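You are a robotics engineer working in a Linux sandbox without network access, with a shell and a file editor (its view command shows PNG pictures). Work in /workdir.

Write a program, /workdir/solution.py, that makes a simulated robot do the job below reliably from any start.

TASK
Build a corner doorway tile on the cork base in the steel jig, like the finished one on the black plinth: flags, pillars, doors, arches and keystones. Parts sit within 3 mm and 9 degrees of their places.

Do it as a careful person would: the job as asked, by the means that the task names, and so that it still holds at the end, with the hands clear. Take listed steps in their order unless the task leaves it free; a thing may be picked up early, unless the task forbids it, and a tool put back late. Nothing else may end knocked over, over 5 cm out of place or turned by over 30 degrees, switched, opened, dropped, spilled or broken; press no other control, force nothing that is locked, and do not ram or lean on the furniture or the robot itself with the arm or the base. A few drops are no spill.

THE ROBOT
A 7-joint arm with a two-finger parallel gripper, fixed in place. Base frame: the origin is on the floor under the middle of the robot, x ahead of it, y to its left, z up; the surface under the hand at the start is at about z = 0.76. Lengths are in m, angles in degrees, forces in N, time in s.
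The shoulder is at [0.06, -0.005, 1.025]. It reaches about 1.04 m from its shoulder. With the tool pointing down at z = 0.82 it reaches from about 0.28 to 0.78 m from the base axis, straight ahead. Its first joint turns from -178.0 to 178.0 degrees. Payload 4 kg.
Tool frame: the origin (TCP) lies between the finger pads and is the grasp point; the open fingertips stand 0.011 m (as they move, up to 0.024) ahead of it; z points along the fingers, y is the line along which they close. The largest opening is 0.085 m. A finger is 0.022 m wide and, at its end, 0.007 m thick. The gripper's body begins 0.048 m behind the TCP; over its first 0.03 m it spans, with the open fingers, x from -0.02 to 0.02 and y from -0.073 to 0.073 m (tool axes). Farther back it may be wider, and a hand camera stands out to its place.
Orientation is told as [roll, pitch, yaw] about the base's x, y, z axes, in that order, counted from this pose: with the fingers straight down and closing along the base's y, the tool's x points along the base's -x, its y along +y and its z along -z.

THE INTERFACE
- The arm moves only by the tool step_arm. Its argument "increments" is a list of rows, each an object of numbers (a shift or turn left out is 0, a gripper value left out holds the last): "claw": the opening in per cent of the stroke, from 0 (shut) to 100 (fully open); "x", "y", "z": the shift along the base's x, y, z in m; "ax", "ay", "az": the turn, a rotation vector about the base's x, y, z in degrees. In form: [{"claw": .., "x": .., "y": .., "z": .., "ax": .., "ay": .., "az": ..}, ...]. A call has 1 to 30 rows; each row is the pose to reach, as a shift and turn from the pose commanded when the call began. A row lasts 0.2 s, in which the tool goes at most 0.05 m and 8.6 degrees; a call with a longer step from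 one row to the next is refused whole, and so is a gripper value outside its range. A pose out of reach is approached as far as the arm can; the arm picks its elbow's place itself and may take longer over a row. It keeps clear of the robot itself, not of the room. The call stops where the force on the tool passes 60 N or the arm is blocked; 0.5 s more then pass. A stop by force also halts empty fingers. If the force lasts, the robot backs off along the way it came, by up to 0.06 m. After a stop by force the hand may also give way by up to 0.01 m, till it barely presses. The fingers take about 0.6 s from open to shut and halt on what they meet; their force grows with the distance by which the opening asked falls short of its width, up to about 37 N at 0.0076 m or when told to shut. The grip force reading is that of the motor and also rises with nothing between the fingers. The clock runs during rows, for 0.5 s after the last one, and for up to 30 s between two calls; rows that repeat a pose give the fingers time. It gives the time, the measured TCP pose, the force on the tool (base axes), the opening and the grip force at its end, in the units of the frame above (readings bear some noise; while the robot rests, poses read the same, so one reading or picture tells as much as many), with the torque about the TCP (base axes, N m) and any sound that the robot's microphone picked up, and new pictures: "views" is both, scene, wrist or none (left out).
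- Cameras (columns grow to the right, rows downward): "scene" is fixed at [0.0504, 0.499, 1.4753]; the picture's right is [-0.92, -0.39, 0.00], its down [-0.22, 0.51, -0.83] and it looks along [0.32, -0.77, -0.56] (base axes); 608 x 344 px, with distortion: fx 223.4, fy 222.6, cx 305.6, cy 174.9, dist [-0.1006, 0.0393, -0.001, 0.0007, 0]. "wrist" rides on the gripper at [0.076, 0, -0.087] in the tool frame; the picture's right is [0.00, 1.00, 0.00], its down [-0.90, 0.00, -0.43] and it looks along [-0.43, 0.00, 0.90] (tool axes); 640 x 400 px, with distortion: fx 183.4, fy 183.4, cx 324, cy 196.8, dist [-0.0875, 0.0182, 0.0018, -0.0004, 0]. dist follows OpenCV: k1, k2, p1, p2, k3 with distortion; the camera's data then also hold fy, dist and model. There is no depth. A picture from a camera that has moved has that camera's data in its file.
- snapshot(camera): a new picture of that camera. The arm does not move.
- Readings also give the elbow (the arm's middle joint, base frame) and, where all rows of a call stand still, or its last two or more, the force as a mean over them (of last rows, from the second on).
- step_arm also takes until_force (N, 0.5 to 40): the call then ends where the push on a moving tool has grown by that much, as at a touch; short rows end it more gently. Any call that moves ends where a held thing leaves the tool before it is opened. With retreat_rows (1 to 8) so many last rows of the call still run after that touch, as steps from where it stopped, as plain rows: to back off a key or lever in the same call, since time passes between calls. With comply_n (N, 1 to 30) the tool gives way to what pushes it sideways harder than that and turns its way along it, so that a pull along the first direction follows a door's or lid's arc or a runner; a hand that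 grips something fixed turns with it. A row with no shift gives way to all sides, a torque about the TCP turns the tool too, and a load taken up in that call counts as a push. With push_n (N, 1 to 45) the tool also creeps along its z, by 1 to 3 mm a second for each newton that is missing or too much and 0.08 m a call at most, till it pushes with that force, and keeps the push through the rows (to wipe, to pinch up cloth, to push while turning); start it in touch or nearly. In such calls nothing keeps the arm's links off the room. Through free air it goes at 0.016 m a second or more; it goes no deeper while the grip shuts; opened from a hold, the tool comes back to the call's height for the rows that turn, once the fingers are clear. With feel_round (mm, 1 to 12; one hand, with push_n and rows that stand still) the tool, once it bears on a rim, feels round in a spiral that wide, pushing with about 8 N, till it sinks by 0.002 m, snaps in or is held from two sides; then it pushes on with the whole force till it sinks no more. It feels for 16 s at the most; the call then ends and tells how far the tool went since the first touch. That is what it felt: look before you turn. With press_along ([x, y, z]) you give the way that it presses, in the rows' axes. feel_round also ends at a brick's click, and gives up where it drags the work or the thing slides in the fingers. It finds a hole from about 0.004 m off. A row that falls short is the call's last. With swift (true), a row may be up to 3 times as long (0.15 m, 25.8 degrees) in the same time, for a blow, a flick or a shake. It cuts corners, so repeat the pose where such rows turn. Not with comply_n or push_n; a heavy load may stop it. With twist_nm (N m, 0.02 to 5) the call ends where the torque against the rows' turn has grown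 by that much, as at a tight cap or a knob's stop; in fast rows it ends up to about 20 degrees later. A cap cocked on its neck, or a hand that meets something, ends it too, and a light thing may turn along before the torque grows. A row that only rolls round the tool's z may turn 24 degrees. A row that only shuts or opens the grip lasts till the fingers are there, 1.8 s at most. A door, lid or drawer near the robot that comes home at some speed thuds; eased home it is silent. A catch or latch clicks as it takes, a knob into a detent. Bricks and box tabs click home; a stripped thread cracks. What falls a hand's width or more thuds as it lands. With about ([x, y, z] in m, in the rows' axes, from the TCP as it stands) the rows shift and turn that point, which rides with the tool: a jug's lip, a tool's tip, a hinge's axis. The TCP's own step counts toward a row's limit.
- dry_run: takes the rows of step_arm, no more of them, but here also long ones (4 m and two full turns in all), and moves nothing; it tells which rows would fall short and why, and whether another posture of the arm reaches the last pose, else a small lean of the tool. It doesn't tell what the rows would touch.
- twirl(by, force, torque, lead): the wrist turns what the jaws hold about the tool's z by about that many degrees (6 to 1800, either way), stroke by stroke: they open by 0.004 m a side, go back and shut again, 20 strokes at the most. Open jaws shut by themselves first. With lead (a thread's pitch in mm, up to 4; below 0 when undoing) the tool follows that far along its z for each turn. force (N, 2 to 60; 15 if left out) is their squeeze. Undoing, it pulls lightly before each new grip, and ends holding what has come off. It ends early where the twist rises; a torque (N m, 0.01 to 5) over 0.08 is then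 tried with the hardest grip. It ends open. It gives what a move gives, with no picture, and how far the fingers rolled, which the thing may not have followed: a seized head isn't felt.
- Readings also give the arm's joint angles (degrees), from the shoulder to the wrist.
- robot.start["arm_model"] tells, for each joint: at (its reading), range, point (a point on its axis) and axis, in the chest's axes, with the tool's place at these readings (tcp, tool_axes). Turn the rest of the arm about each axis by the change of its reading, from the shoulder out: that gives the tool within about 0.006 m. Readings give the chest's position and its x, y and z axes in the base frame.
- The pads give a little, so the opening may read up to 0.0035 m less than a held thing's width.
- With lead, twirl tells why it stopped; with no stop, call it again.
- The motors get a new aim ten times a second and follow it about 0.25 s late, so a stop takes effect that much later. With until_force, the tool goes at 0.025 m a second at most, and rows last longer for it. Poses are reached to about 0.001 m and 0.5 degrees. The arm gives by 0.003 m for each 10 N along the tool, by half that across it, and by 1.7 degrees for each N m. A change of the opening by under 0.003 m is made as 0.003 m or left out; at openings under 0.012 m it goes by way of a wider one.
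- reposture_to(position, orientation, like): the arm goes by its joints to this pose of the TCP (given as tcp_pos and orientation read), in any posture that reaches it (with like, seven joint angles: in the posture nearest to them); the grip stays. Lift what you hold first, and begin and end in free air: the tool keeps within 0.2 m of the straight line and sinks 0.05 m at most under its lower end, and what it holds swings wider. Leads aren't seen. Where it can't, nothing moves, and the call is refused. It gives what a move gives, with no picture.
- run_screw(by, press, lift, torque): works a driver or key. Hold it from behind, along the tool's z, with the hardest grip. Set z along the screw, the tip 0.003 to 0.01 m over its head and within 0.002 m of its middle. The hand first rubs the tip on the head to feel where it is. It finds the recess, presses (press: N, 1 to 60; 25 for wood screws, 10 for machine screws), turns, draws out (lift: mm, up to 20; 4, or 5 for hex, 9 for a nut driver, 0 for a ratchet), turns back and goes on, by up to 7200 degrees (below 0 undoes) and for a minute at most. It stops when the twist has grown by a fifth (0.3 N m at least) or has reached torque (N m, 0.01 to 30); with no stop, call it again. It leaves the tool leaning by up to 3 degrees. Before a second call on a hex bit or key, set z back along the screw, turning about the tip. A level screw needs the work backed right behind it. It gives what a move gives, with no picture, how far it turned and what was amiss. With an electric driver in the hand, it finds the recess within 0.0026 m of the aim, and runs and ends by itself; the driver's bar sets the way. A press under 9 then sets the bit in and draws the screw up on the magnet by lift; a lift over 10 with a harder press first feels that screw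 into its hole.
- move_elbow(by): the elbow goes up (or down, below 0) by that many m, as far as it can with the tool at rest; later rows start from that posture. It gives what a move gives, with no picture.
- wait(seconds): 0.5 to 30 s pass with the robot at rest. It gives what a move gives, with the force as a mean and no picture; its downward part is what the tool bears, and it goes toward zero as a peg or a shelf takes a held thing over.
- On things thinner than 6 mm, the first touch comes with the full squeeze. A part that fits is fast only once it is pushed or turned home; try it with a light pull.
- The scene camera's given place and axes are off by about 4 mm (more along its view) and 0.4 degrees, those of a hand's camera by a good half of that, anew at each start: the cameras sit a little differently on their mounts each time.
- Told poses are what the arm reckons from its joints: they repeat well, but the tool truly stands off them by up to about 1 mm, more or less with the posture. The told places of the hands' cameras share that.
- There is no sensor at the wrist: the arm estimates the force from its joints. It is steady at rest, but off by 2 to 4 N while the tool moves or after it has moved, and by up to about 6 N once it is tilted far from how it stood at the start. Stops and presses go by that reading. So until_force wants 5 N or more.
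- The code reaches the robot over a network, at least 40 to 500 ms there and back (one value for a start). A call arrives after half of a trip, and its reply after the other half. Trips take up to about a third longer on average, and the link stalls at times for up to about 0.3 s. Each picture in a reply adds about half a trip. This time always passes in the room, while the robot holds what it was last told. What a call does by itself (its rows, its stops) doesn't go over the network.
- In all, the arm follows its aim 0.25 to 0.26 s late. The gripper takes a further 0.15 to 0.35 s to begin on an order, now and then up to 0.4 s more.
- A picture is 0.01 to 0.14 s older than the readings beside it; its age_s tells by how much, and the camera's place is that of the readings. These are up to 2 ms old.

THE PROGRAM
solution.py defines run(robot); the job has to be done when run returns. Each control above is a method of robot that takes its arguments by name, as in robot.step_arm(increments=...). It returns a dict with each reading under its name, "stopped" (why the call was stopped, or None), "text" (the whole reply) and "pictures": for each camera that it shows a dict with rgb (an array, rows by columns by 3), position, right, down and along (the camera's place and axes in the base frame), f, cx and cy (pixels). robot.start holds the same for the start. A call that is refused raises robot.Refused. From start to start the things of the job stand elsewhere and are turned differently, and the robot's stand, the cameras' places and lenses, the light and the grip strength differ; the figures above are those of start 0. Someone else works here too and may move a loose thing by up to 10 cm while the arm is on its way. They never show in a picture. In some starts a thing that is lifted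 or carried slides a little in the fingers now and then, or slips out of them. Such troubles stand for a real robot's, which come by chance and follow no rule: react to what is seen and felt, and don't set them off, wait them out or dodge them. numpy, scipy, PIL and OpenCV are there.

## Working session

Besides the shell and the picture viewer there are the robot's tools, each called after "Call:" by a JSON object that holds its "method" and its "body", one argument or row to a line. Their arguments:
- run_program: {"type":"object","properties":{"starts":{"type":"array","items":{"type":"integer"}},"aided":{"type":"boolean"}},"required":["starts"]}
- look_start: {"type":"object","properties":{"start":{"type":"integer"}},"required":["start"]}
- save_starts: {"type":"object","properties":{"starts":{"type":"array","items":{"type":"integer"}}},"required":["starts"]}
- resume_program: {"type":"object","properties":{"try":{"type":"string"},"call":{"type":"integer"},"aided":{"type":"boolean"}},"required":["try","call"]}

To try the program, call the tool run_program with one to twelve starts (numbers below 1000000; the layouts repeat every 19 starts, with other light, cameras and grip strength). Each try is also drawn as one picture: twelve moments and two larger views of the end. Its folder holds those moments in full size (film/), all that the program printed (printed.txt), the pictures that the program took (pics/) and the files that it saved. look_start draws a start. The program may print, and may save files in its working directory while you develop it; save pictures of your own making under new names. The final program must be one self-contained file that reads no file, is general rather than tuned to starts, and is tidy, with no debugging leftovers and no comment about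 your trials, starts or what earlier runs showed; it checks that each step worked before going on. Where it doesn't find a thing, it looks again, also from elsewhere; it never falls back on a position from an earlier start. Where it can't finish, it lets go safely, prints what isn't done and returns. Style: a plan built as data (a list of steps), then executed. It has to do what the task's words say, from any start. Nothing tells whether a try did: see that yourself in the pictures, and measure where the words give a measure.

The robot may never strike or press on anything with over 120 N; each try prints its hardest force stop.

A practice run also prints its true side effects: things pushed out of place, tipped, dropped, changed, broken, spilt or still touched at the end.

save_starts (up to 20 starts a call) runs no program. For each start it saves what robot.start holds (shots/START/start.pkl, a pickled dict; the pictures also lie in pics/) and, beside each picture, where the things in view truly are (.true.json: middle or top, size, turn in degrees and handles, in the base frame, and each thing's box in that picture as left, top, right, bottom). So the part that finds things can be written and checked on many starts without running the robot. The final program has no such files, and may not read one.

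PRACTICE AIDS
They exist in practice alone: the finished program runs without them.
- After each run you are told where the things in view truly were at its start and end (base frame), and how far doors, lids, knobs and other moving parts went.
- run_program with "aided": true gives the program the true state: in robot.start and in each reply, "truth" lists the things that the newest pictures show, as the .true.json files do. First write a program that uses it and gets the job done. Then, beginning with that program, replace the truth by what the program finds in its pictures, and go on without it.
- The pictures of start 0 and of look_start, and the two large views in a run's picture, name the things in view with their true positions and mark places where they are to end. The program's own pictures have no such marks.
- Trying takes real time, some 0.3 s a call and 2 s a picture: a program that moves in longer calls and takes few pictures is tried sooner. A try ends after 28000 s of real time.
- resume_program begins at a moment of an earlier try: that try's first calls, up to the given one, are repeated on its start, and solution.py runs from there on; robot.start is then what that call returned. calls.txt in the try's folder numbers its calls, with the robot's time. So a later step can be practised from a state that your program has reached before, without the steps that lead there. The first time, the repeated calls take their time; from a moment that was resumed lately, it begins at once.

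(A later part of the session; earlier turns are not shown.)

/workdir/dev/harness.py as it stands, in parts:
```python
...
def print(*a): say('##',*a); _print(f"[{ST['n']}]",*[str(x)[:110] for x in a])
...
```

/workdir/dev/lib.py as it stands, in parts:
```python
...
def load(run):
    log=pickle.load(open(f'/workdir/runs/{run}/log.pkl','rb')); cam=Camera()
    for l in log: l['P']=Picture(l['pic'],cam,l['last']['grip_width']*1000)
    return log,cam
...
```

```bash
cd /workdir; cat src/c_vision.py; cat dev/harness.py; cat dev/chooses.py; cat dev/resurvey.py; cat dev/rep.py
```

```text
# ---------------------------------------------------------------- pictures and model fitting

def blur(image, sigma):
    return cv2.GaussianBlur(image, (0, 0), sigma, borderType=cv2.BORDER_REPLICATE)


def grow(mask, by):
    return cv2.dilate(mask.astype(np.uint8), cv2.getStructuringElement(cv2.MORPH_ELLIPSE, (2 * by + 1,) * 2)) > 0


def features(colour):
    """Log brightness and warmth per brightness, each scaled to its usual scatter."""
    bright = colour[..., 0] + 0.25
    warm = colour[..., 1] / bright
    return np.dstack([np.log(bright) / 0.09, warm / (1 + 2.5 * np.abs(warm)) / 0.025])


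class Camera:
    """The hand camera: its told mount, the error of that mount, and its blur in pixels."""
    mount = Pose(np.array([75.7, 0, -86.9]), ry(-25.5) @ rz(90))

    def __init__(self):
        self.error, self.blur = np.zeros(6), 0.8


def told_pose(data):
    axes = np.column_stack([data['right'], data['down'], data['along']])
    return Pose(1000 * np.array(data['position']), Rotation.from_matrix(axes).as_matrix())


class Picture:
    def __init__(self, data, camera, opening):
        self.data, self.camera, self.told = data, camera, told_pose(data)
        self.tool = self.told @ camera.mount.inverse()
        rgb = data['rgb'].astype(np.float32)
        self.free = np.ones(rgb.shape[:2], np.uint8)
        for spans in hand_boxes(opening)[:7]:
            outline = cv2.convexHull(np.int32(self.project(self.tool.apply(box_points(spans, 12)))))
            cv2.fillConvexPoly(self.free, outline, 0)
        self.free = cv2.erode(self.free, np.ones((3, 3), np.uint8), borderValue=0)
        glare = (rgb.min(2) > 225) & (rgb.max(2) > 252)
        rgb /= self.mat_colour(rgb)
        bright = rgb.mean(2)
        green = blur(rgb[..., 1] - 1.2 * bright, 1.0) > 0.03
        self.colour = np.dstack([bright, np.select([glare, green], [bright * STEEL[1] / STEEL[0], -0.4 * bright], rgb[..., 0] - rgb[..., 2])])

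    def mat_colour(self, rgb):
        pixels = blur(rgb, 1.5)[::3, ::3][self.free[::3, ::3] > 0] + 0.5
        coolness = pixels[:, 2] / pixels[:, 0]
        mat = np.median(pixels[coolness >= np.percentile(coolness, 75)], axis=0)
        for _ in range(3):
            ratio = pixels / mat
            bright = ratio.mean(1, keepdims=True)
            like = (np.abs(bright[:, 0] - 1) < 0.35) & (np.abs(ratio / bright - 1).max(1) < 0.05)
            if like.any():
                mat = np.median(pixels[like], axis=0)
        return mat

    @property
    def pose(self):
        return self.told @ Pose(self.camera.error[:3], Rotation.from_rotvec(self.camera.error[3:]).as_matrix())

    def project(self, points):
        q = self.pose.inverse().apply(points)
        z = np.maximum(q[..., 2], 1e-3)
        x, y = q[..., 0] / z, q[..., 1] / z
        k1, k2, p1, p2, k3 = self.data['dist']
        r = x * x + y * y
        g = 1 + r * (k1 + r * (k2 + r * k3))
        u = self.data['cx'] + self.data['f'] * (x * g + 2 * p1 * x * y + p2 * (r + 2 * x * x))
        v = self.data['cy'] + self.data['fy'] * (y * g + p1 * (r + 2 * y * y) + 2 * p2 * x * y)
        return np.clip(np.stack([u, v], -1), -3000, 3000).astype(np.float32)

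    def sample(self, image, pixels, how=cv2.INTER_LINEAR):
        return cv2.remap(image, pixels, None, how)

    def shows(self, points):
        """The share of these points that lies in the picture and clear of the hand."""
        return self.sample(self.free, self.project(points[None]), cv2.INTER_NEAREST).mean()


Layer = namedtuple('Layer', 'near colour side')


class Crop:
    """A picture resampled as if its camera looked straight at a point, with the known things drawn to match."""

    def __init__(self, picture, centre, radius, step, others=()):
        eye = picture.pose
        along = unit(centre - eye.p)
        right = unit(np.cross(eye.R[:, 1], along))
        self.frame = Pose(eye.p, np.column_stack([right, np.cross(along, right), along]))
        depth = length(centre - eye.p)
        self.step, self.focal = step, depth / step
        self.half = int(radius / math.sqrt(max(0.3, 1 - (radius / depth) ** 2)) / step) + 1
        self.slopes = np.arange(-self.half, self.half + 1, dtype=np.float32) / np.float32(self.focal)
        self.rays = np.stack(np.broadcast_arrays(self.slopes, self.slopes[:, None], np.float32(1)), -1)
        pixels = picture.project(self.frame.apply(self.rays * depth))
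        zoom = max(0.05, math.sqrt(abs(np.linalg.det(pixels[self.half:, self.half:][[0, 1], [1, 0]] - pixels[self.half, self.half]))))
        smoothing = max(0.01, 0.45 * math.sqrt(max(0, zoom ** 2 - 1)))
        self.blur = math.hypot(picture.camera.blur, smoothing) / zoom
        self.seen = np.maximum(picture.sample(blur(picture.colour, smoothing) if smoothing > 0.3 else picture.colour, pixels), np.float32([0, -9]))
        self.valid = picture.sample(picture.free, pixels, cv2.INTER_NEAREST) > 0
        size = self.valid.shape
        layer = Layer(np.zeros(size, np.float32), np.full(size + (2,), MAT, np.float32), np.zeros(size, int))
        self.behind = self.draw(layer, others)

    def project(self, points):
        q = self.frame.inverse().apply(points)
        return q[..., :2] / np.maximum(q[..., 2:], 1.0) * self.focal + self.half

    def draw(self, base, bodies):
        """Cast the crop's rays at bodies, over what is drawn already; near is the inverse depth."""
        near, colour, side = base.near.copy(), base.colour.copy(), base.side.copy()
        for body in bodies:
            shape, pose = body.shape, self.frame.inverse() @ body.pose
            middle = pose.apply(shape.centre)
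            if length(middle[:2]) - 1.5 * shape.radius > 1.42 * self.slopes[-1] * middle[2]:
                continue
            normals = shape.planes[:, :3] @ pose.R.T
            offsets = normals @ pose.p - shape.planes[:, 3]
            planes = np.float32(normals / np.where(offsets == 0, 1e-6, offsets)[:, None])
            face = np.full(near.shape, -1)
            for corners, own in shape.pieces:
                q = pose.apply(corners)
                outline = q[:, :2] / np.maximum(q[:, 2:], 1.0) * self.focal + self.half
                (x0, y0), (x1, y1) = np.maximum(outline.min(0), 0).astype(int), np.maximum(outline.max(0) + 1, 0).astype(int)
                front, (a, b, c) = offsets[own] < 0, planes[own].T[..., None, None]
                hits = a * self.slopes[x0:x1] + (b * self.slopes[y0:y1, None] + c)
                if hits.size and front.any():
                    entries = hits[front]
                    entry = entries.min(0)
                    met = entry > np.maximum(hits[~front].max(0), near[y0:y1, x0:x1])
                    near[y0:y1, x0:x1][met] = entry[met]
                    face[y0:y1, x0:x1][met] = own.start + np.flatnonzero(front)[entries[:, met].argmin(0)]
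            met = face >= 0
            faces = face[met]
            points = pose.inverse().apply(self.rays[met] / near[met][:, None])
            height = np.maximum(points @ body.pose.R[2] + body.pose.p[2] - TABLE, 0)
            aside = 1 - (shape.planes[:, :3] @ body.pose.R[2])[faces]
            shade = np.maximum(0.25, 1 - aside * (0.34 + 0.25 * np.exp(-height / 7)))
            colour[met] = shape.colour_at(points, faces) * np.c_[shade, shade * (1 + body.glow * aside * np.exp(-height / 45))]
            side[met] = side.max() + 1 + shape.side_of[faces]
        return Layer(near, colour, side)

    def expected(self, layer, softness=0.0):
        """The layer as this camera would show it, each side lit as brightly as it is seen."""
        sides, weight, prior = layer.side.ravel(), self.valid.ravel(), 12 / self.step ** 2
        gains = ((np.bincount(sides, weight * self.seen[..., 0].ravel()) + prior)
                 / (np.bincount(sides, weight * blur(layer.colour[..., 0], self.blur).ravel()) + prior))
        lit = layer.colour * np.float32(np.clip(gains, 0.5, 1.6))[layer.side][..., None]
        return features(blur(lit, math.hypot(self.blur, softness / self.step)))

    def misfit(self, expected, softness=0.0):
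        """Seen minus expected, with most of the broad shading taken out."""
        seen = blur(self.seen, softness / self.step) if softness else self.seen
        rest = (features(seen) - expected) * self.valid[..., None]
        return (rest - np.float32([0.85, 0.4]) * blur(rest, 3.5 / self.step)) * self.valid[..., None]

    def pull(self, bodies, about, softness):
        """Normal equations for the twist about a point that makes bodies fit this crop better."""
        layer = self.draw(self.behind, bodies)
        own = layer.near > self.behind.near
        zone = grow(own, math.ceil((1.0 + 1.5 * softness) / self.step)) & self.valid
        zone &= cv2.dilate(layer.near * own, np.ones((2 * math.ceil((1.0 + 1.5 * softness) / self.step) + 1,) * 2)) > 0.97 * layer.near
        if not zone.any():
            return np.zeros((6, 6)), np.zeros(6)
        expected = self.expected(layer, softness)
        rest = self.misfit(expected, softness)[zone]
        size = 2 * math.ceil((1.0 + 1.5 * softness) / self.step) + 1
        near = np.where(own, layer.near, cv2.dilate(layer.near * own, np.ones((size, size))))[zone]
        gx, gy = (cv2.Sobel(expected, -1, *order, ksize=1, scale=0.5)[zone] for order in ((1, 0), (0, 1)))
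        rays = self.rays[zone]
        shift = np.stack([-gx, -gy, gx * rays[:, :1] + gy * rays[:, 1:2]], -1) * (self.focal * near)[:, None, None] @ self.frame.R.T
        arms = self.frame.apply(rays / near[:, None]) - about
        slope = np.concatenate([shift, np.cross(arms[:, None], shift)], -1).reshape(-1, 6)
        weighted = slope.T * (self.step ** 2 / (1 + (rest.ravel() / 2) ** 2))
        return weighted @ slope, weighted @ rest.ravel()

    def costs(self, bodies):
        """The misfit round the bodies without them and with them."""
        layer = self.draw(self.behind, bodies)
        zone = grow(layer.near > self.behind.near, math.ceil(3 / self.step)) & self.valid
        return np.array([np.log1p((self.misfit(self.expected(drawn))[zone] / 2) ** 2).sum()
                         for drawn in (self.behind, layer)]) * self.step ** 2


ON_TABLE = np.eye(6)[:, [0, 1, 5]]
LEVEL = np.eye(6)[:, [0, 1, 2, 5]]
ANY_WAY = np.eye(6)


class Fit(namedtuple('Fit', 'bodies gain quality')):
    """gain is the misfit that the bodies take away, quality its share of all the misfit round them."""

    @property
    def body(self):
        return self.bodies[0]


def fit(bodies, crops, freedom, softnesses):
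    """Move bodies, as one, to where they best explain the crops."""
    if not crops:
        return Fit(bodies, 0.0, 0.0)
    lever = np.array([1, 1, 1] + [bodies[0].shape.radius] * 3)
    for softness in softnesses:
        about = bodies[0].centre
        H, b = map(sum, zip(*(crop.pull(bodies, about, softness) for crop in crops)))
        twist = freedom @ np.linalg.solve(freedom.T @ (H + np.diag(2.0 * lever ** 2)) @ freedom, freedom.T @ b) * 1.3
        twist /= max(1, length(twist * lever) / (1 + 2 * softness))
        bodies = [body.at(body.pose.twisted(twist, about)) for body in bodies]
    without, within = sum(crop.costs(bodies) for crop in crops)
    return Fit(bodies, without - within, (without - within) / (without + 1))


def calibrate(camera, jig, pictures):
    """Find the error of the camera's mount, its blur and the jig's place together."""
    prior = np.diag([1 / 2.0 ** 2] * 3 + [1 / 0.004 ** 2] * 3 + [0] * 3) * 400
    for step, softness in [(2.0, 4), (2.0, 3), (2.0, 2), (2.0, 2), (1.5, 1), (1.0, 1), (1.0, 0), (0.7, 0), (0.7, 0), (0.7, 0)]:
        H, b = prior.copy(), -prior @ np.r_[camera.error, 0, 0, 0]
        for picture in pictures:
            own_H, own_b = Crop(picture, jig.centre, 95, step).pull([jig], jig.centre, softness)
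            eye, arm = picture.pose, jig.centre - picture.pose.p
            effect = np.c_[-np.block([[eye.R, np.cross(eye.R.T, arm).T], [np.zeros((3, 3)), eye.R]]), ON_TABLE]
            H, b = H + effect.T @ own_H @ effect, b + effect.T @ own_b
        change = np.linalg.solve(H, b) * 1.2
        camera.error = camera.error + change[:6]
        jig = jig.at(jig.pose.twisted(ON_TABLE @ change[6:], jig.centre))
        if softness == 0 and step == 1.0:
            misfits = {}
            for camera.blur in np.arange(0.5, 1.9, 0.15):
                misfits[camera.blur] = sum(Crop(picture, jig.centre, 95, 1.0).costs([jig])[1] for picture in pictures[:2])
            camera.blur = min(misfits, key=misfits.get)
    return jig


# ======== dev harness
import pickle, time, traceback, os
cv2.setNumThreads(1)
np.set_printoptions(precision=1, suppress=True, linewidth=200)
KIND={'holed floor flag':'holed flag','plain floor flag':'plain flag','corner pillar':'pillar','door jamb':'jamb','plank door':'door','stone arch':'arch','ochre keystone':'keystone','steel tile jig':'jig','slotted parts holder':'holder'}
LOG=[]; EV=[]; ST={'t':0,'n':0,'truth':None}; DIAG=[]
def say(*a): DIAG.append(f"[{ST['n']} {ST['t']:.0f}s] "+' '.join(map(str,a)))
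_print=print
def print(*a): say('##',*a); _print(f"[{ST['n']}]",*[str(x)[:110] for x in a])
class Spy:
    def __init__(s,r): s.r=r; s.start=r.start; s.Refused=r.Refused; LOG.append(('start',{},r.start))
    def __getattr__(s,name):
        def call(**kw):
            r=getattr(s.r,name)(**kw); ST['n']+=1; ST['t']=r.get('time_s',ST['t']); LOG.append((name,kw,r))
            if r.get('truth'): ST['truth']=r['truth']
            if r.get('sound'): say('sound',r['sound'])
            return r
        return call
def state(job):
    b=job.bench
    return dict(jig=tuple(b.jig.pose),loose=[(x.kind,tuple(x.pose)) for x in b.loose],built=[PLAN.index(s) for s in b.built],
                held=job.held and (job.held.kind,tuple(job.held.pose)),cam=(job.arm.camera.error,job.arm.camera.blur),n=ST['n']) if b else None
def vs_truth(body):
    c=[t for t in ST['truth'] or [] if KIND.get(t['name'])==body.kind]
    if not c: return ''
    t=min(c,key=lambda t:length(np.array(t['centre'])*1000-body.centre))
    return f"truth d {np.array(t['centre'])*1000-body.centre} yaw {wrap(t['yaw']-heading(body.pose.R[:,0])):.1f} tilt {t['tilt']}"
def wrapm(cls,name,after):
    f=getattr(cls,name)
    def g(self,*a,**k):
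        t0=time.process_time(); r=f(self,*a,**k); after(self,r,time.process_time()-t0,*a,**k); return r
    setattr(cls,name,g)
LAST={}
_fit=fit
def fit(*a):
    LAST['fit']=r=_fit(*a); return r
def jf(job,body): return job.bench.jig.pose.inverse().apply(body.centre).round()
JOB=[]
def a_survey(job,r,dt):
    say('survey',f'{dt:.0f}s cpu','missing',job.bench.missing(),'built',len(job.bench.built),'cam',job.arm.camera.error*[1,1,1,57,57,57],f'{job.arm.camera.blur:.2f}',[(b.kind[:3],*map(int,jf(job,b)),round(b.tilt)) for b in job.bench.loose if b.tilt>.1]); EV.append(('survey',state(job)))
wrapm(Job,'survey',a_survey)
wrapm(Job,'choose',lambda job,r,dt,step: say('==',step.name,f'{dt:.1f}s','at',jf(job,r[1]),f'r {length((r[1].centre-SHOULDER)[:2]):.0f}','up',r[1].pose.R[2],'slack',r[2].slack,'direct' if r[3] is None else f"turn: close {r[2].tool.R[:,1]} slants {angle_between((r[1].pose@r[2].tool).R[:,2],-UP):.0f} {angle_between((r[3].pose@r[2].tool).R[:,2],-UP):.0f} -> up {r[3].pose.R[2]} at {jf(job,r[3])}"))
wrapm(Bench,'reconsider',lambda b,r,dt,body,views: ST.get('taking') and (say('  examine',f'q {r.quality:.2f} moved',r.body.centre-body.centre,f'{length(turn_between(body.pose.R,r.body.pose.R)):.1f}',vs_truth(r.body)),EV.append(('examine',state(JOB[0]),(r.body.kind,tuple(r.body.pose))))))
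wrapm(Job,'take',lambda job,r,dt,part,grasp: r and say('  took',f'w {job.arm.opening:.1f}','hold-nominal',job.held.centre-grasp.tool.inverse().apply(part.shape.centre)))
_take=Job.take
def take(job,*a):
    ST['taking']=1
    try:
        r=_take(job,*a)
        if r: EV.append(('took',state(job)))
        return r
    finally: ST['taking']=0
Job.take=take
wrapm(Chart,'suspects',lambda c,r,dt,*a: say('  suspects',*[JOB[0].bench.jig.pose.inverse().apply(p).round() for p in r]))
wrapm(Job,'press',lambda job,r,dt,step: say('  PRESS'))
wrapm(Job,'insert',lambda job,r,dt,step: r or print('regrasp',step.name))
LIMIT={'real':3600,'surveys':8}
_sv=Job.survey
def survey(job):
    ST['surveys']=ST.get('surveys',0)+1
    if ST['surveys']>LIMIT['surveys'] or time.time()-ST['t0']>LIMIT['real']: raise Stuck('DEV LIMIT')
    _sv(job)
Job.survey=survey
_rj=Bench.refit_jig
def refit_jig(b,*a,**k):
    j=b.jig
    try: _rj(b,*a,**k)
    finally: say('  jig',f"q {LAST['fit'].quality:.2f}",b.jig.pose.p-j.pose.p,f'{turn_between(j.pose.R,b.jig.pose.R)[2]:.1f} z {b.jig.pose.p[2]-TABLE:.1f}')
Bench.refit_jig=refit_jig
_mh=Job.measure_hold
def measure_hold(job,p):
    h=job.held; st=state(job); LAST['like']=[]
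    try: _mh(job,p)
    finally:
        step=job.left_to_do()[0]
        say('  hold','same' if length(job.held.pose.p-h.pose.p)<.01 else 'CHANGED',(job.held.pose.p-h.pose.p)[[0,2]],f'{turn_between(h.pose.R,job.held.pose.R)[1]:.1f}','to seat',job.in_hand().centre-job.bench.seat(step).centre,vs_truth(job.in_hand())); EV.append(('hold',st,state(job)))
Job.measure_hold=measure_hold
_fi=Arm.feel_in
def feel_in(arm,w):
    p,t=arm.pose.p,ST['t']; job=JOB[0]; d=job.in_hand().centre-job.bench.seat(job.left_to_do()[0]).centre; _fi(arm,w); say('  FEEL',w,'from',d,'went',arm.pose.R.T@(arm.pose.p-p),f"{ST['t']-t:.0f}s")
Arm.feel_in=feel_in
wrapm(Bench,'misplacement',lambda b,r,dt,step,views: (say('  sits',step.name,f'q {r[0].quality:.2f}',b.jig.pose.R.T@(r[0].body.centre-b.seat(step).centre),f'{r[2]:.1f}',vs_truth(b.seat(step)) if len(views)==2 else ''),EV.append(('sits',state(JOB[0]),PLAN.index(step),len(views)))))
_id=identify
def identify(guesses,*a,**k):
    r=_id(guesses,*a,**k)
    if len(guesses)>16 and r.quality>.25 and ST['surveys']>1: say('    id',r.body.kind,f'q {r.quality:.2f} g {r.gain:.0f}',jf(JOB[0],r.body),r.body.pose.R[2])
    return r
_build=Job.build
def build(job):
    try: _build(job)
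    except Stuck: raise
    except Exception: _print(traceback.format_exc()[-1200:]); say(traceback.format_exc()); raise
Job.build=build
_init=Job.__init__
def init(job,robot): JOB[:]=[job]; _init(job,robot)
Job.__init__=init
_run=run
def run(robot):
    ST['t0']=t0=time.time(); say(os.getcwd(),list(robot.start))
    try: _run(Spy(robot))
    except Exception: _print(traceback.format_exc()[-1500:]); say(traceback.format_exc())
    finally:
        _print(f"calls {ST['n']} sim {ST['t']:.0f}s real {time.time()-t0:.0f}s cpu {time.process_time():.0f}s feels {sum('FEEL' in d for d in DIAG)}")
        if not os.environ.get('REPLAY'):
            pickle.dump((LOG,EV),open('log.pkl','wb')); open('diag.txt','w').write('\n'.join(DIAG)+'\n')
def verdict():
    T=[t for l in LOG[-14:] for t in l[2].get('truth') or []]; J=[t for t in T if t['name']=='steel tile jig']
    if not J: return 'no truth'
    jig=level_pose(J[-1]['centre'][0]*1000,J[-1]['centre'][1]*1000,TABLE,J[-1]['yaw']); out=[]
    for step in PLAN:
        seat=Body(step.kind,jig@level_pose(*step.place,step.yaw)); c=[t for t in T if KIND.get(t['name'])==step.kind]
        if not c: out.append(step.name+' unseen'); continue
        t=min(c,key=lambda t:length(np.array(t['centre'])*1000-seat.centre)); d=length(np.array(t['centre'])*1000-seat.centre)
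        a=abs(wrap(t['yaw']-heading(seat.pose.R[:,0]),{'door':180,'keystone':180,'plain flag':90}.get(step.kind,360)))
        if d>2.5 or a>5 or t['tilt']>5: out.append(f"{step.name} {d:.1f}mm {a:.0f} tilt {t['tilt']}")
    return 'TRUTH '+('; '.join(out)[:300] or 'all seated')+f" | peak force {max(length(l[2].get('ft_force',[0])) for l in LOG):.0f}"
_run2=run
def run(robot):
    _run2(robot); _print(verdict())
"""chooses.py RUNS: plan every step on the first survey's findings"""
LIB=1; exec(open('/workdir/dev/resurvey.py').read())
for name in sys.argv[1:]:
    R=Run(name); S,first,pics,b=start(R); b0=bench_of(S[0]); b0.chart=b.chart; b0.find_doors(pics); b0.chart.carve(pics,b0.bodies())
    job=Job.__new__(Job); job.bench=b0; job.failed=[]; job.frame=b0.jig.pose; out=[]
    for k,step in enumerate(PLAN):
        for n in range(4):
            try: known,p,g,target=job.choose(step)
            except (Stuck,Surprise) as e: out.append(f'{k}:STUCK {e}'); break
            tool=p.pose@g.tool; gap=Terrain(b0.chart,b0.bodies(but=known),0).gap(tool.apply(hand_points(round(g.opening))))
            if target is not None or g.slack<7 or gap<0: out.append(f"{k}:{'direct' if target is None else 'turn%d'%angle_between(tool.R[:,2],-UP)} s{g.slack} gap {gap:.0f} at {b0.jig.pose.inverse().apply(p.centre).round()[:2]}")
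            b0.replace(known,*([target] if target else []))
            if target is None: break
        b0.built.append(step)
    print(name,int(name[-3:])%19,*out,sep=' | ',flush=True)
"""resurvey.py RUN [k...]: replay the first survey and later ones from a harness log."""
exec(open('/workdir/dev/rep.py').read())
def sweep_of(R,first,end):
    c=[n for n in R.pics(0,end+1)]; P=lambda n:told_pose(R.log[n][2]['pictures']['wrist']).p
    for i in range(len(c)-15,-1,-1):
        if all(length(P(a)-P(b))<6 for a,b in zip(c[i:i+15],first)): return c[i:i+15],c[i+15:]
def true_parts(R,ns):
    return {(KIND[t['name']],tuple(t['centre']),t['tilt']) for n in ns for t in R.truth(n) if t['name'] in KIND}
def report(f,T,b):
    t=min([t for t in T if t[0]==f.body.kind] or [('',(0,0,0),0)],key=lambda t:length(np.array(t[1])*1000-f.body.centre))
    return f"{f.body.kind} q {f.quality:.2f} at {b.jig.pose.inverse().apply(f.body.centre).round()} up {f.body.pose.R[2]} tilt {f.body.tilt:.0f}/{t[2]} err {length(np.array(t[1])*1000-f.body.centre):.1f}"
def start(R):
    S=[e[1] for e in R.ev if e[0]=='survey']; allp=R.pics(1,S[0]['n']+1)
    k=next(i for i in range(len(allp)) if i>=7 and abs(R.pic(allp[i]).tool.p[2]-925)<4); first=allp[k:k+15]
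    pics=[R.pic(n) for n in allp[k-8:k+15]]; b=Bench(Body('jig',Pose(*S[0]['jig']))); b.chart=Chart(b.jig.pose.p,pics)
    return S,first,pics,b
if not globals().get('LIB'):
    R=Run(sys.argv[1]); S,first,pics,b=start(R); ks=[int(k) for k in sys.argv[2:]]
    if 0 in ks:
        T=true_parts(R,first); adm=b.admit
        def admit(fs):
            for f in sorted(fs,key=lambda f:-f.quality):
                if f.quality>.3 and b.is_free(f.body.centre): print('  ',report(f,T,b))
            adm(fs)
        b.admit=admit; t=time.time(); b.take_stock(pics); print('missing',b.missing(),time.time()-t)
    chart=b.chart; b0=bench_of(S[0]); chart.first_views=[R.pic(n) for n in first]; chart.first_known=b0.bodies(); chart.carve(pics,b0.bodies())
    for k in ks:
        if k==0: continue
        ns,close=sweep_of(R,first,S[k]['n']); pics=[R.pic(n) for n in ns]; T=true_parts(R,ns)
        b=bench_of(S[k]); b.chart=chart; prev=bench_of(S[k-1])
        b.loose=[x for x in b.loose if any(o.kind==x.kind and length(o.centre-x.centre)<4 for o in prev.loose) and any(length(np.array(t[1])*1000-x.centre)<6 for t in T)]
        print('survey',k,'missing',b.missing(),[(t[0],b.jig.pose.inverse().apply(np.array(t[1])*1000).round(),t[2]) for t in T if t[0]!='jig' and all(length(np.array(t[1])*1000-x.centre)>4 for x in b.bodies())])
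        t=time.time()
        for place in chart.suspects(pics,b.bodies()):
            print(' suspect',b.jig.pose.inverse().apply(place).round(),f'{time.time()-t:.0f}s')
            cl=[R.pic(n) for n in close]
            for f in b.lying_at(place,pics+cl)+(b.tumbled_at(place,pics+cl) if os.environ.get('TUMBLE') else []): print('    ',report(f,T,b))
"""Load a harness log."""
import sys,os,glob,pickle,time
for f in sorted(glob.glob('/workdir/src/*.py')): exec(compile(open(f).read(),f,'exec'))
_l=open('/workdir/dev/lib.py').read(); exec(_l[_l.index('cv2.setNumThreads'):])
class Run:
    def __init__(s,name):
        s.log,s.ev=pickle.load(open(glob.glob(f'/workdir/runs/{name}/log.pkl')[0],'rb'))
        r=s.log[0][2]; s.cam=Camera()
        st=[e[1] for e in s.ev if e[1]]
        if st: s.cam.error,s.cam.blur=st[0]['cam']
    def opening(s,n): return next(s.log[k][2]['grip_width'] for k in range(n,-1,-1) if 'grip_width' in s.log[k][2])*1000
    def pic(s,n): return Picture(s.log[n][2]['pictures']['wrist'],s.cam,s.opening(n))
    def truth(s,n): return s.log[n][2].get('truth',[])
    def pics(s,a,b): return [k for k in range(a,min(b,len(s.log))) if 'wrist' in (s.log[k][2].get('pictures') or {})]
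def bench_of(st):
    b=Bench(Body('jig',Pose(*st['jig']))); b.loose=[Body(k,Pose(*p)) for k,p in st['loose']]; b.built=[PLAN[k] for k in st['built']]; return b
```

```bash
cd /workdir; python3 - <<'E'
import json,glob,numpy as np
for s in range(19):
    fs=sorted(glob.glob(f'shots/{s}/pics/*.true.json'))
    seen={}
    for f in fs:
        d=json.load(open(f))
        items=d if isinstance(d,list) else d.get('things',d)
        for it in (items if isinstance(items,list) else [dict(name=k,**v) for k,v in items.items()]):
            seen[it.get('name')]=it
    if s==0: print(list(seen.items())[:2], list(seen))
    j=[v for k,v in seen.items() if 'jig' in k][0]
    m=j.get('middle') or j.get('top')
    far=sorted(((round(np.hypot((v.get('middle') or v.get('top'))[0]-.06,(v.get('middle') or v.get('top'))[1])*1000),k) for k,v in seen.items() if any(w in k for w in ('flag','pillar','door','arch','key','jamb','post'))),reverse=True)
    print(s,np.round(m,3),j.get('turn'),round(np.hypot(m[0]-.06,m[1])*1000),far[:2],far[-1])
E
```

```text
[('holed floor flag', {'name': 'holed floor flag', 'centre': [0.651, -0.204, 0.764], 'size': [0.037, 0.037, 0.009], 'yaw': -179.0, 'tilt': 0, 'foot_top_z': [0.76, 0.769], 'box': [289, 209, 304, 222]}), ('plain floor flag', {'name': 'plain floor flag', 'centre': [0.445, -0.176, 0.764], 'size': [0.037, 0.037, 0.009], 'yaw': -29.0, 'tilt': 0, 'foot_top_z': [0.76, 0.769], 'box': [293, 119, 315, 142]})] ['holed floor flag', 'plain floor flag', 'corner pillar', 'door jamb', 'plank door', 'stone arch', 'ochre keystone', 'steel tile jig', 'finished sample tile', 'rough plaster cast']Traceback (most recent call last):
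  File "<stdin>", line 13, in <module>
  File "<stdin>", line 13, in <genexpr>
TypeError: 'NoneType' object is not subscriptable
```

```bash
cd /workdir; python3 - <<'E'
import json,glob,numpy as np
for s in range(19):
    fs=sorted(glob.glob(f'shots/{s}/pics/*.true.json'))
    items=[]
    for f in fs:
        d=json.load(open(f))
        items+=d if isinstance(d,list) else d.get('things',d)
    j=[v for v in items if 'jig' in v['name']]
    if not j: print(s,'no jig'); continue
    j=j[0]; m=j['centre']
    far=sorted({(round(np.hypot(v['centre'][0]-.06,v['centre'][1])*1000),v['name']) for v in items if any(w in v['name'] for w in ('flag','pillar','door','arch','key','jamb'))},reverse=True)
    print(s,m,j.get('yaw'),round(np.hypot(m[0]-.06,m[1])*1000),'bearing',round(np.degrees(np.arctan2(m[1],m[0]-.06))),far[:2],far[-1])
E
grep -v "^\[.*\]   \(jig\|sits\|hold\)" runs/018_start317/diag.txt | cut -c1-220 | head -90
```

```text
0 [0.527, -0.286, 0.777] -135.0 548 bearing -31 [(711, 'holed floor flag'), (683, 'ochre keystone')] (396, 'holed floor flag')
1 no jig
2 [0.12, -0.525, 0.777] 180.0 528 bearing -83 [(680, 'holed floor flag'), (664, 'holed floor flag')] (392, 'stone arch')
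3 no jig
4 [0.491, -0.322, 0.777] -135.0 538 bearing -37 [(712, 'holed floor flag'), (692, 'single doorway tile')] (385, 'ochre keystone')
5 no jig
6 [0.27, -0.525, 0.777] -180.0 565 bearing -68 [(672, 'corner pillar'), (663, 'ochre keystone')] (392, 'stone arch')
7 [0.22, -0.525, 0.777] -180.0 549 bearing -73 [(762, 'ochre keystone'), (671, 'holed floor flag')] (432, 'door jamb')
8 no jig
9 no jig
10 [0.22, -0.525, 0.777] -180.0 549 bearing -73 [(695, 'holed floor flag'), (583, 'stone arch')] (375, 'ochre keystone')
11 [0.527, -0.357, 0.777] -135.0 588 bearing -37 [(737, 'plain floor flag'), (727, 'corner pillar')] (444, 'ochre keystone')
12 [0.421, -0.251, 0.777] -135.0 440 bearing -35 [(595, 'ochre keystone'), (537, 'plain floor flag')] (310, 'holed floor flag')
13 no jig
14 [0.22, -0.525, 0.777] 180.0 549 bearing -73 [(761, 'holed floor flag'), (657, 'single doorway tile')] (388, 'door jamb')
15 no jig
16 [0.22, -0.575, 0.777] 180.0 597 bearing -74 [(775, 'holed floor flag'), (733, 'holed floor flag')] (454, 'holed floor flag')
17 [0.27, -0.475, 0.777] 180.0 519 bearing -66 [(715, 'holed floor flag'), (623, 'door jamb')] (349, 'corner pillar')
18 no jig
[0 0s] /workdir/runs/018_start317 ['stopped', 'text', 'time_s', 'tcp_pos', 'orientation', 'ft_force', 'torque', 'grip_width', 'gripper_force', 'joint angles', 'elbow', 'chest position', 'chest axes', 'truth', 'pictures',
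[50 67s] survey 38s cpu missing [] built 0 cam [ 1.3 -1.2 -1.  -0.  -0.1 -0. ] 0.95 []
[50 67s] == inner flag 0.1s at [-158.  -59.    4.] r 694 up [0. 0. 1.] slack 7 direct
[56 108s]   examine q 0.79 moved [0.4 0.1 0. ] 0.1 truth d [-1.5  0.5  0.2] yaw -0.0 tilt 0
[62 116s]   took w 36.6 hold-nominal [-0.1  0.  -0.5]
[62 116s] drops {2, 4, 8, 10, 12}
[77 140s] == first jamb flag 982.0s at [  -4. -128.    3.] r 572 up [0. 0. 1.] slack 7 turn: close [1. 0. 0.] slants 40 50 -> up [0. 1. 0.] at [330. -90.  18.]
[84 182s]   examine q 0.79 moved [ 0.1 -0.2  0. ] 0.1 truth d [-0.6  0.9  0.2] yaw -0.1 tilt 0
[88 188s]   took w 36.6 hold-nominal [0.  0.  0.3]
[95 204s] == first jamb flag 194.5s at [-119.  112.    3.] r 835 up [0. 0. 1.] slack 7 turn: close [-1. -0. -0.] slants 50 40 -> up [0. 1. 0.] at [  -0. -120.   18.]
[101 246s]   examine q 0.79 moved [-0.  -0.1  0. ] 0.0 truth d [-0.6 -0.5  0.2] yaw -0.2 tilt 0
[105 251s]   took w 36.6 hold-nominal [ 0.6  0.  -0.8]
[111 263s] == first jamb flag 128.0s at [  -0. -120.   18.] r 578 up [0. 1. 0.] slack 7 turn: close [-0. -0. -1.] slants 0 0 -> up [0. 1. 0.] at [  -0. -120.   18.]
[118 303s]   examine q 0.66 moved [-0.4  0.3  0. ] 0.9 truth d [-0.1 -0.1 -0.3] yaw -0.9 tilt 90
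[122 309s]   took w 9.2 hold-nominal [0.5 0.  0.2]
[128 316s] == first jamb flag 127.4s at [  -0. -120.   18.] r 578 up [0. 1. 0.] slack 7 turn: close [-0. -0. -1.] slants 0 0 -> up [0. 1. 0.] at [  -0. -120.   18.]
[134 354s]   examine q 0.65 moved [-0.7 -0.2  0. ] 0.5 truth d [ 0.2 -0.5 -0.3] yaw -0.5 tilt 90
[140 361s]   took w 9.2 hold-nominal [-0.6  0.   0.2]
[146 369s] == first jamb flag 129.1s at [  -0. -120.   18.] r 578 up [0. 1. 0.] slack 7 turn: close [-0. -0. -1.] slants 0 0 -> up [0. 1. 0.] at [  -0. -120.   18.]
[152 406s]   examine q 0.66 moved [-0.2 -0.8  0. ] 0.3 truth d [-0.2 -0.  -0.3] yaw -0.3 tilt 90
[155 411s]   took w 9.2 hold-nominal [-0.2  0.  -0.3]
[161 419s] == first jamb flag 128.2s at [  -0. -120.   18.] r 578 up [0. 1. 0.] slack 7 turn: close [-0. -0. -1.] slants 0 0 -> up [0. 1. 0.] at [  -0. -120.   18.]
[167 456s]   examine q 0.66 moved [-0.4 -0.4  0. ] 0.5 truth d [-0.1 -0.3 -0.3] yaw -0.5 tilt 90
[172 463s]   took w 8.9 hold-nominal [-0.1  0.  -0.1]
[178 470s] == first jamb flag 120.8s at [  -0. -120.   18.] r 578 up [0. 1. 0.] slack 7 turn: close [-0. -0. -1.] slants 0 0 -> up [0. 1. 0.] at [  -0. -120.   18.]
[184 508s]   examine q 0.67 moved [-0.3 -0.3  0. ] 0.1 truth d [-0.2 -0.4 -0.3] yaw -0.1 tilt 90
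[190 515s]   took w 9.2 hold-nominal [-0.3  0.  -0.1]
[196 522s] == first jamb flag 125.5s at [  -0. -120.   18.] r 578 up [0. 1. 0.] slack 7 turn: close [-0. -0. -1.] slants 0 0 -> up [0. 1. 0.] at [  -0. -120.   18.]
[202 560s]   examine q 0.65 moved [-0.4 -1.   0. ] 0.5 truth d [-0.  -0.8 -0.3] yaw -0.5 tilt 90
[206 566s]   took w 8.9 hold-nominal [ 0.1  0.  -0.7]
[212 573s] == first jamb flag 140.0s at [  -0. -120.   18.] r 578 up [0. 1. 0.] slack 7 turn: close [-0. -0. -1.] slants 0 0 -> up [0. 1. 0.] at [  -0. -120.   18.]
[218 611s]   examine q 0.67 moved [-0.2  0.1  0. ] 0.5 truth d [-0.3  0.1 -0.3] yaw -0.5 tilt 90
[221 616s]   took w 8.9 hold-nominal [ 0.2  0.  -0.5]
[227 624s] == first jamb flag 129.0s at [  -0. -120.   18.] r 578 up [0. 1. 0.] slack 7 turn: close [-0. -0. -1.] slants 0 0 -> up [0. 1. 0.] at [  -0. -120.   18.]
[233 661s]   examine q 0.65 moved [-1.  -0.3  0. ] 0.9 truth d [-0.5 -0.5 -0.3] yaw -0.9 tilt 90
[236 666s]   took w 9.2 hold-nominal [0.  0.  0.3]
[242 673s] == first jamb flag 134.8s at [  -0. -120.   18.] r 578 up [0. 1. 0.] slack 7 turn: close [-0. -0. -1.] slants 0 0 -> up [0. 1. 0.] at [  -0. -120.   18.]
[248 711s]   examine q 0.67 moved [-0.4 -0.3  0. ] 0.7 truth d [-0.1 -0.5 -0.3] yaw -0.7 tilt 90
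[254 718s]   took w 9.2 hold-nominal [0.1 0.  0.3]
[260 726s] == first jamb flag 138.0s at [  -0. -120.   18.] r 578 up [0. 1. 0.] slack 7 turn: close [-0. -0. -1.] slants 0 0 -> up [0. 1. 0.] at [  -0. -120.   18.]
[266 763s]   examine q 0.66 moved [-0.4 -0.3  0. ] 1.0 truth d [-0.1 -0.4 -0.3] yaw -1.0 tilt 90
[270 770s]   took w 9.2 hold-nominal [0.4 0.  0.6]
[276 777s] == first jamb flag 126.2s at [  -0. -120.   18.] r 578 up [0. 1. 0.] slack 7 turn: close [-0. -0. -1.] slants 0 0 -> up [0. 1. 0.] at [  -0. -120.   18.]
[282 814s]   examine q 0.67 moved [-0.7 -0.3  0. ] 0.4 truth d [ 0.2 -0.4 -0.3] yaw -0.4 tilt 90
[288 822s]   took w 9.2 hold-nominal [-1.   0.  -0.2]
[294 830s] == first jamb flag 136.0s at [  -0. -120.   18.] r 578 up [0. 1. 0.] slack 7 turn: close [-0. -0. -1.] slants 0 0 -> up [0. 1. 0.] at [  -0. -120.   18.]
[300 867s]   examine q 0.67 moved [-0.3 -1.1  0. ] 0.4 truth d [-0.1 -0.7 -0.3] yaw -0.4 tilt 90
[304 873s]   took w 8.9 hold-nominal [ 0.3  0.  -0.3]
[310 881s] == first jamb flag 137.2s at [  -0. -120.   18.] r 578 up [0. 1. 0.] slack 7 turn: close [-0. -0. -1.] slants 0 0 -> up [0. 1. 0.] at [  -0. -120.   18.]
[316 919s]   examine q 0.67 moved [-0.9 -0.4  0. ] 0.4 truth d [-0.5 -0.4 -0.3] yaw -0.4 tilt 90
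[322 927s]   took w 9.2 hold-nominal [-0.2  0.  -0.3]
[328 934s] == first jamb flag 141.9s at [  -0. -120.   18.] r 578 up [0. 1. 0.] slack 7 turn: close [-0. -0. -1.] slants 0 0 -> up [0. 1. 0.] at [  -0. -120.   18.]
[334 972s]   examine q 0.66 moved [-0.3 -0.9  0. ] 0.3 truth d [-0.2  0.1 -0.3] yaw -0.3 tilt 90
[340 979s]   took w 9.2 hold-nominal [-0.6  0.  -0.8]
[346 987s] ## Stopped: the first jamb flag failed again and again.
[347 988s] ## Not done: first jamb flag, second jamb flag, corner flag, corner pillar, first jamb, second jamb, first door, second door, first arch, second arch, first keystone, second keystone
```

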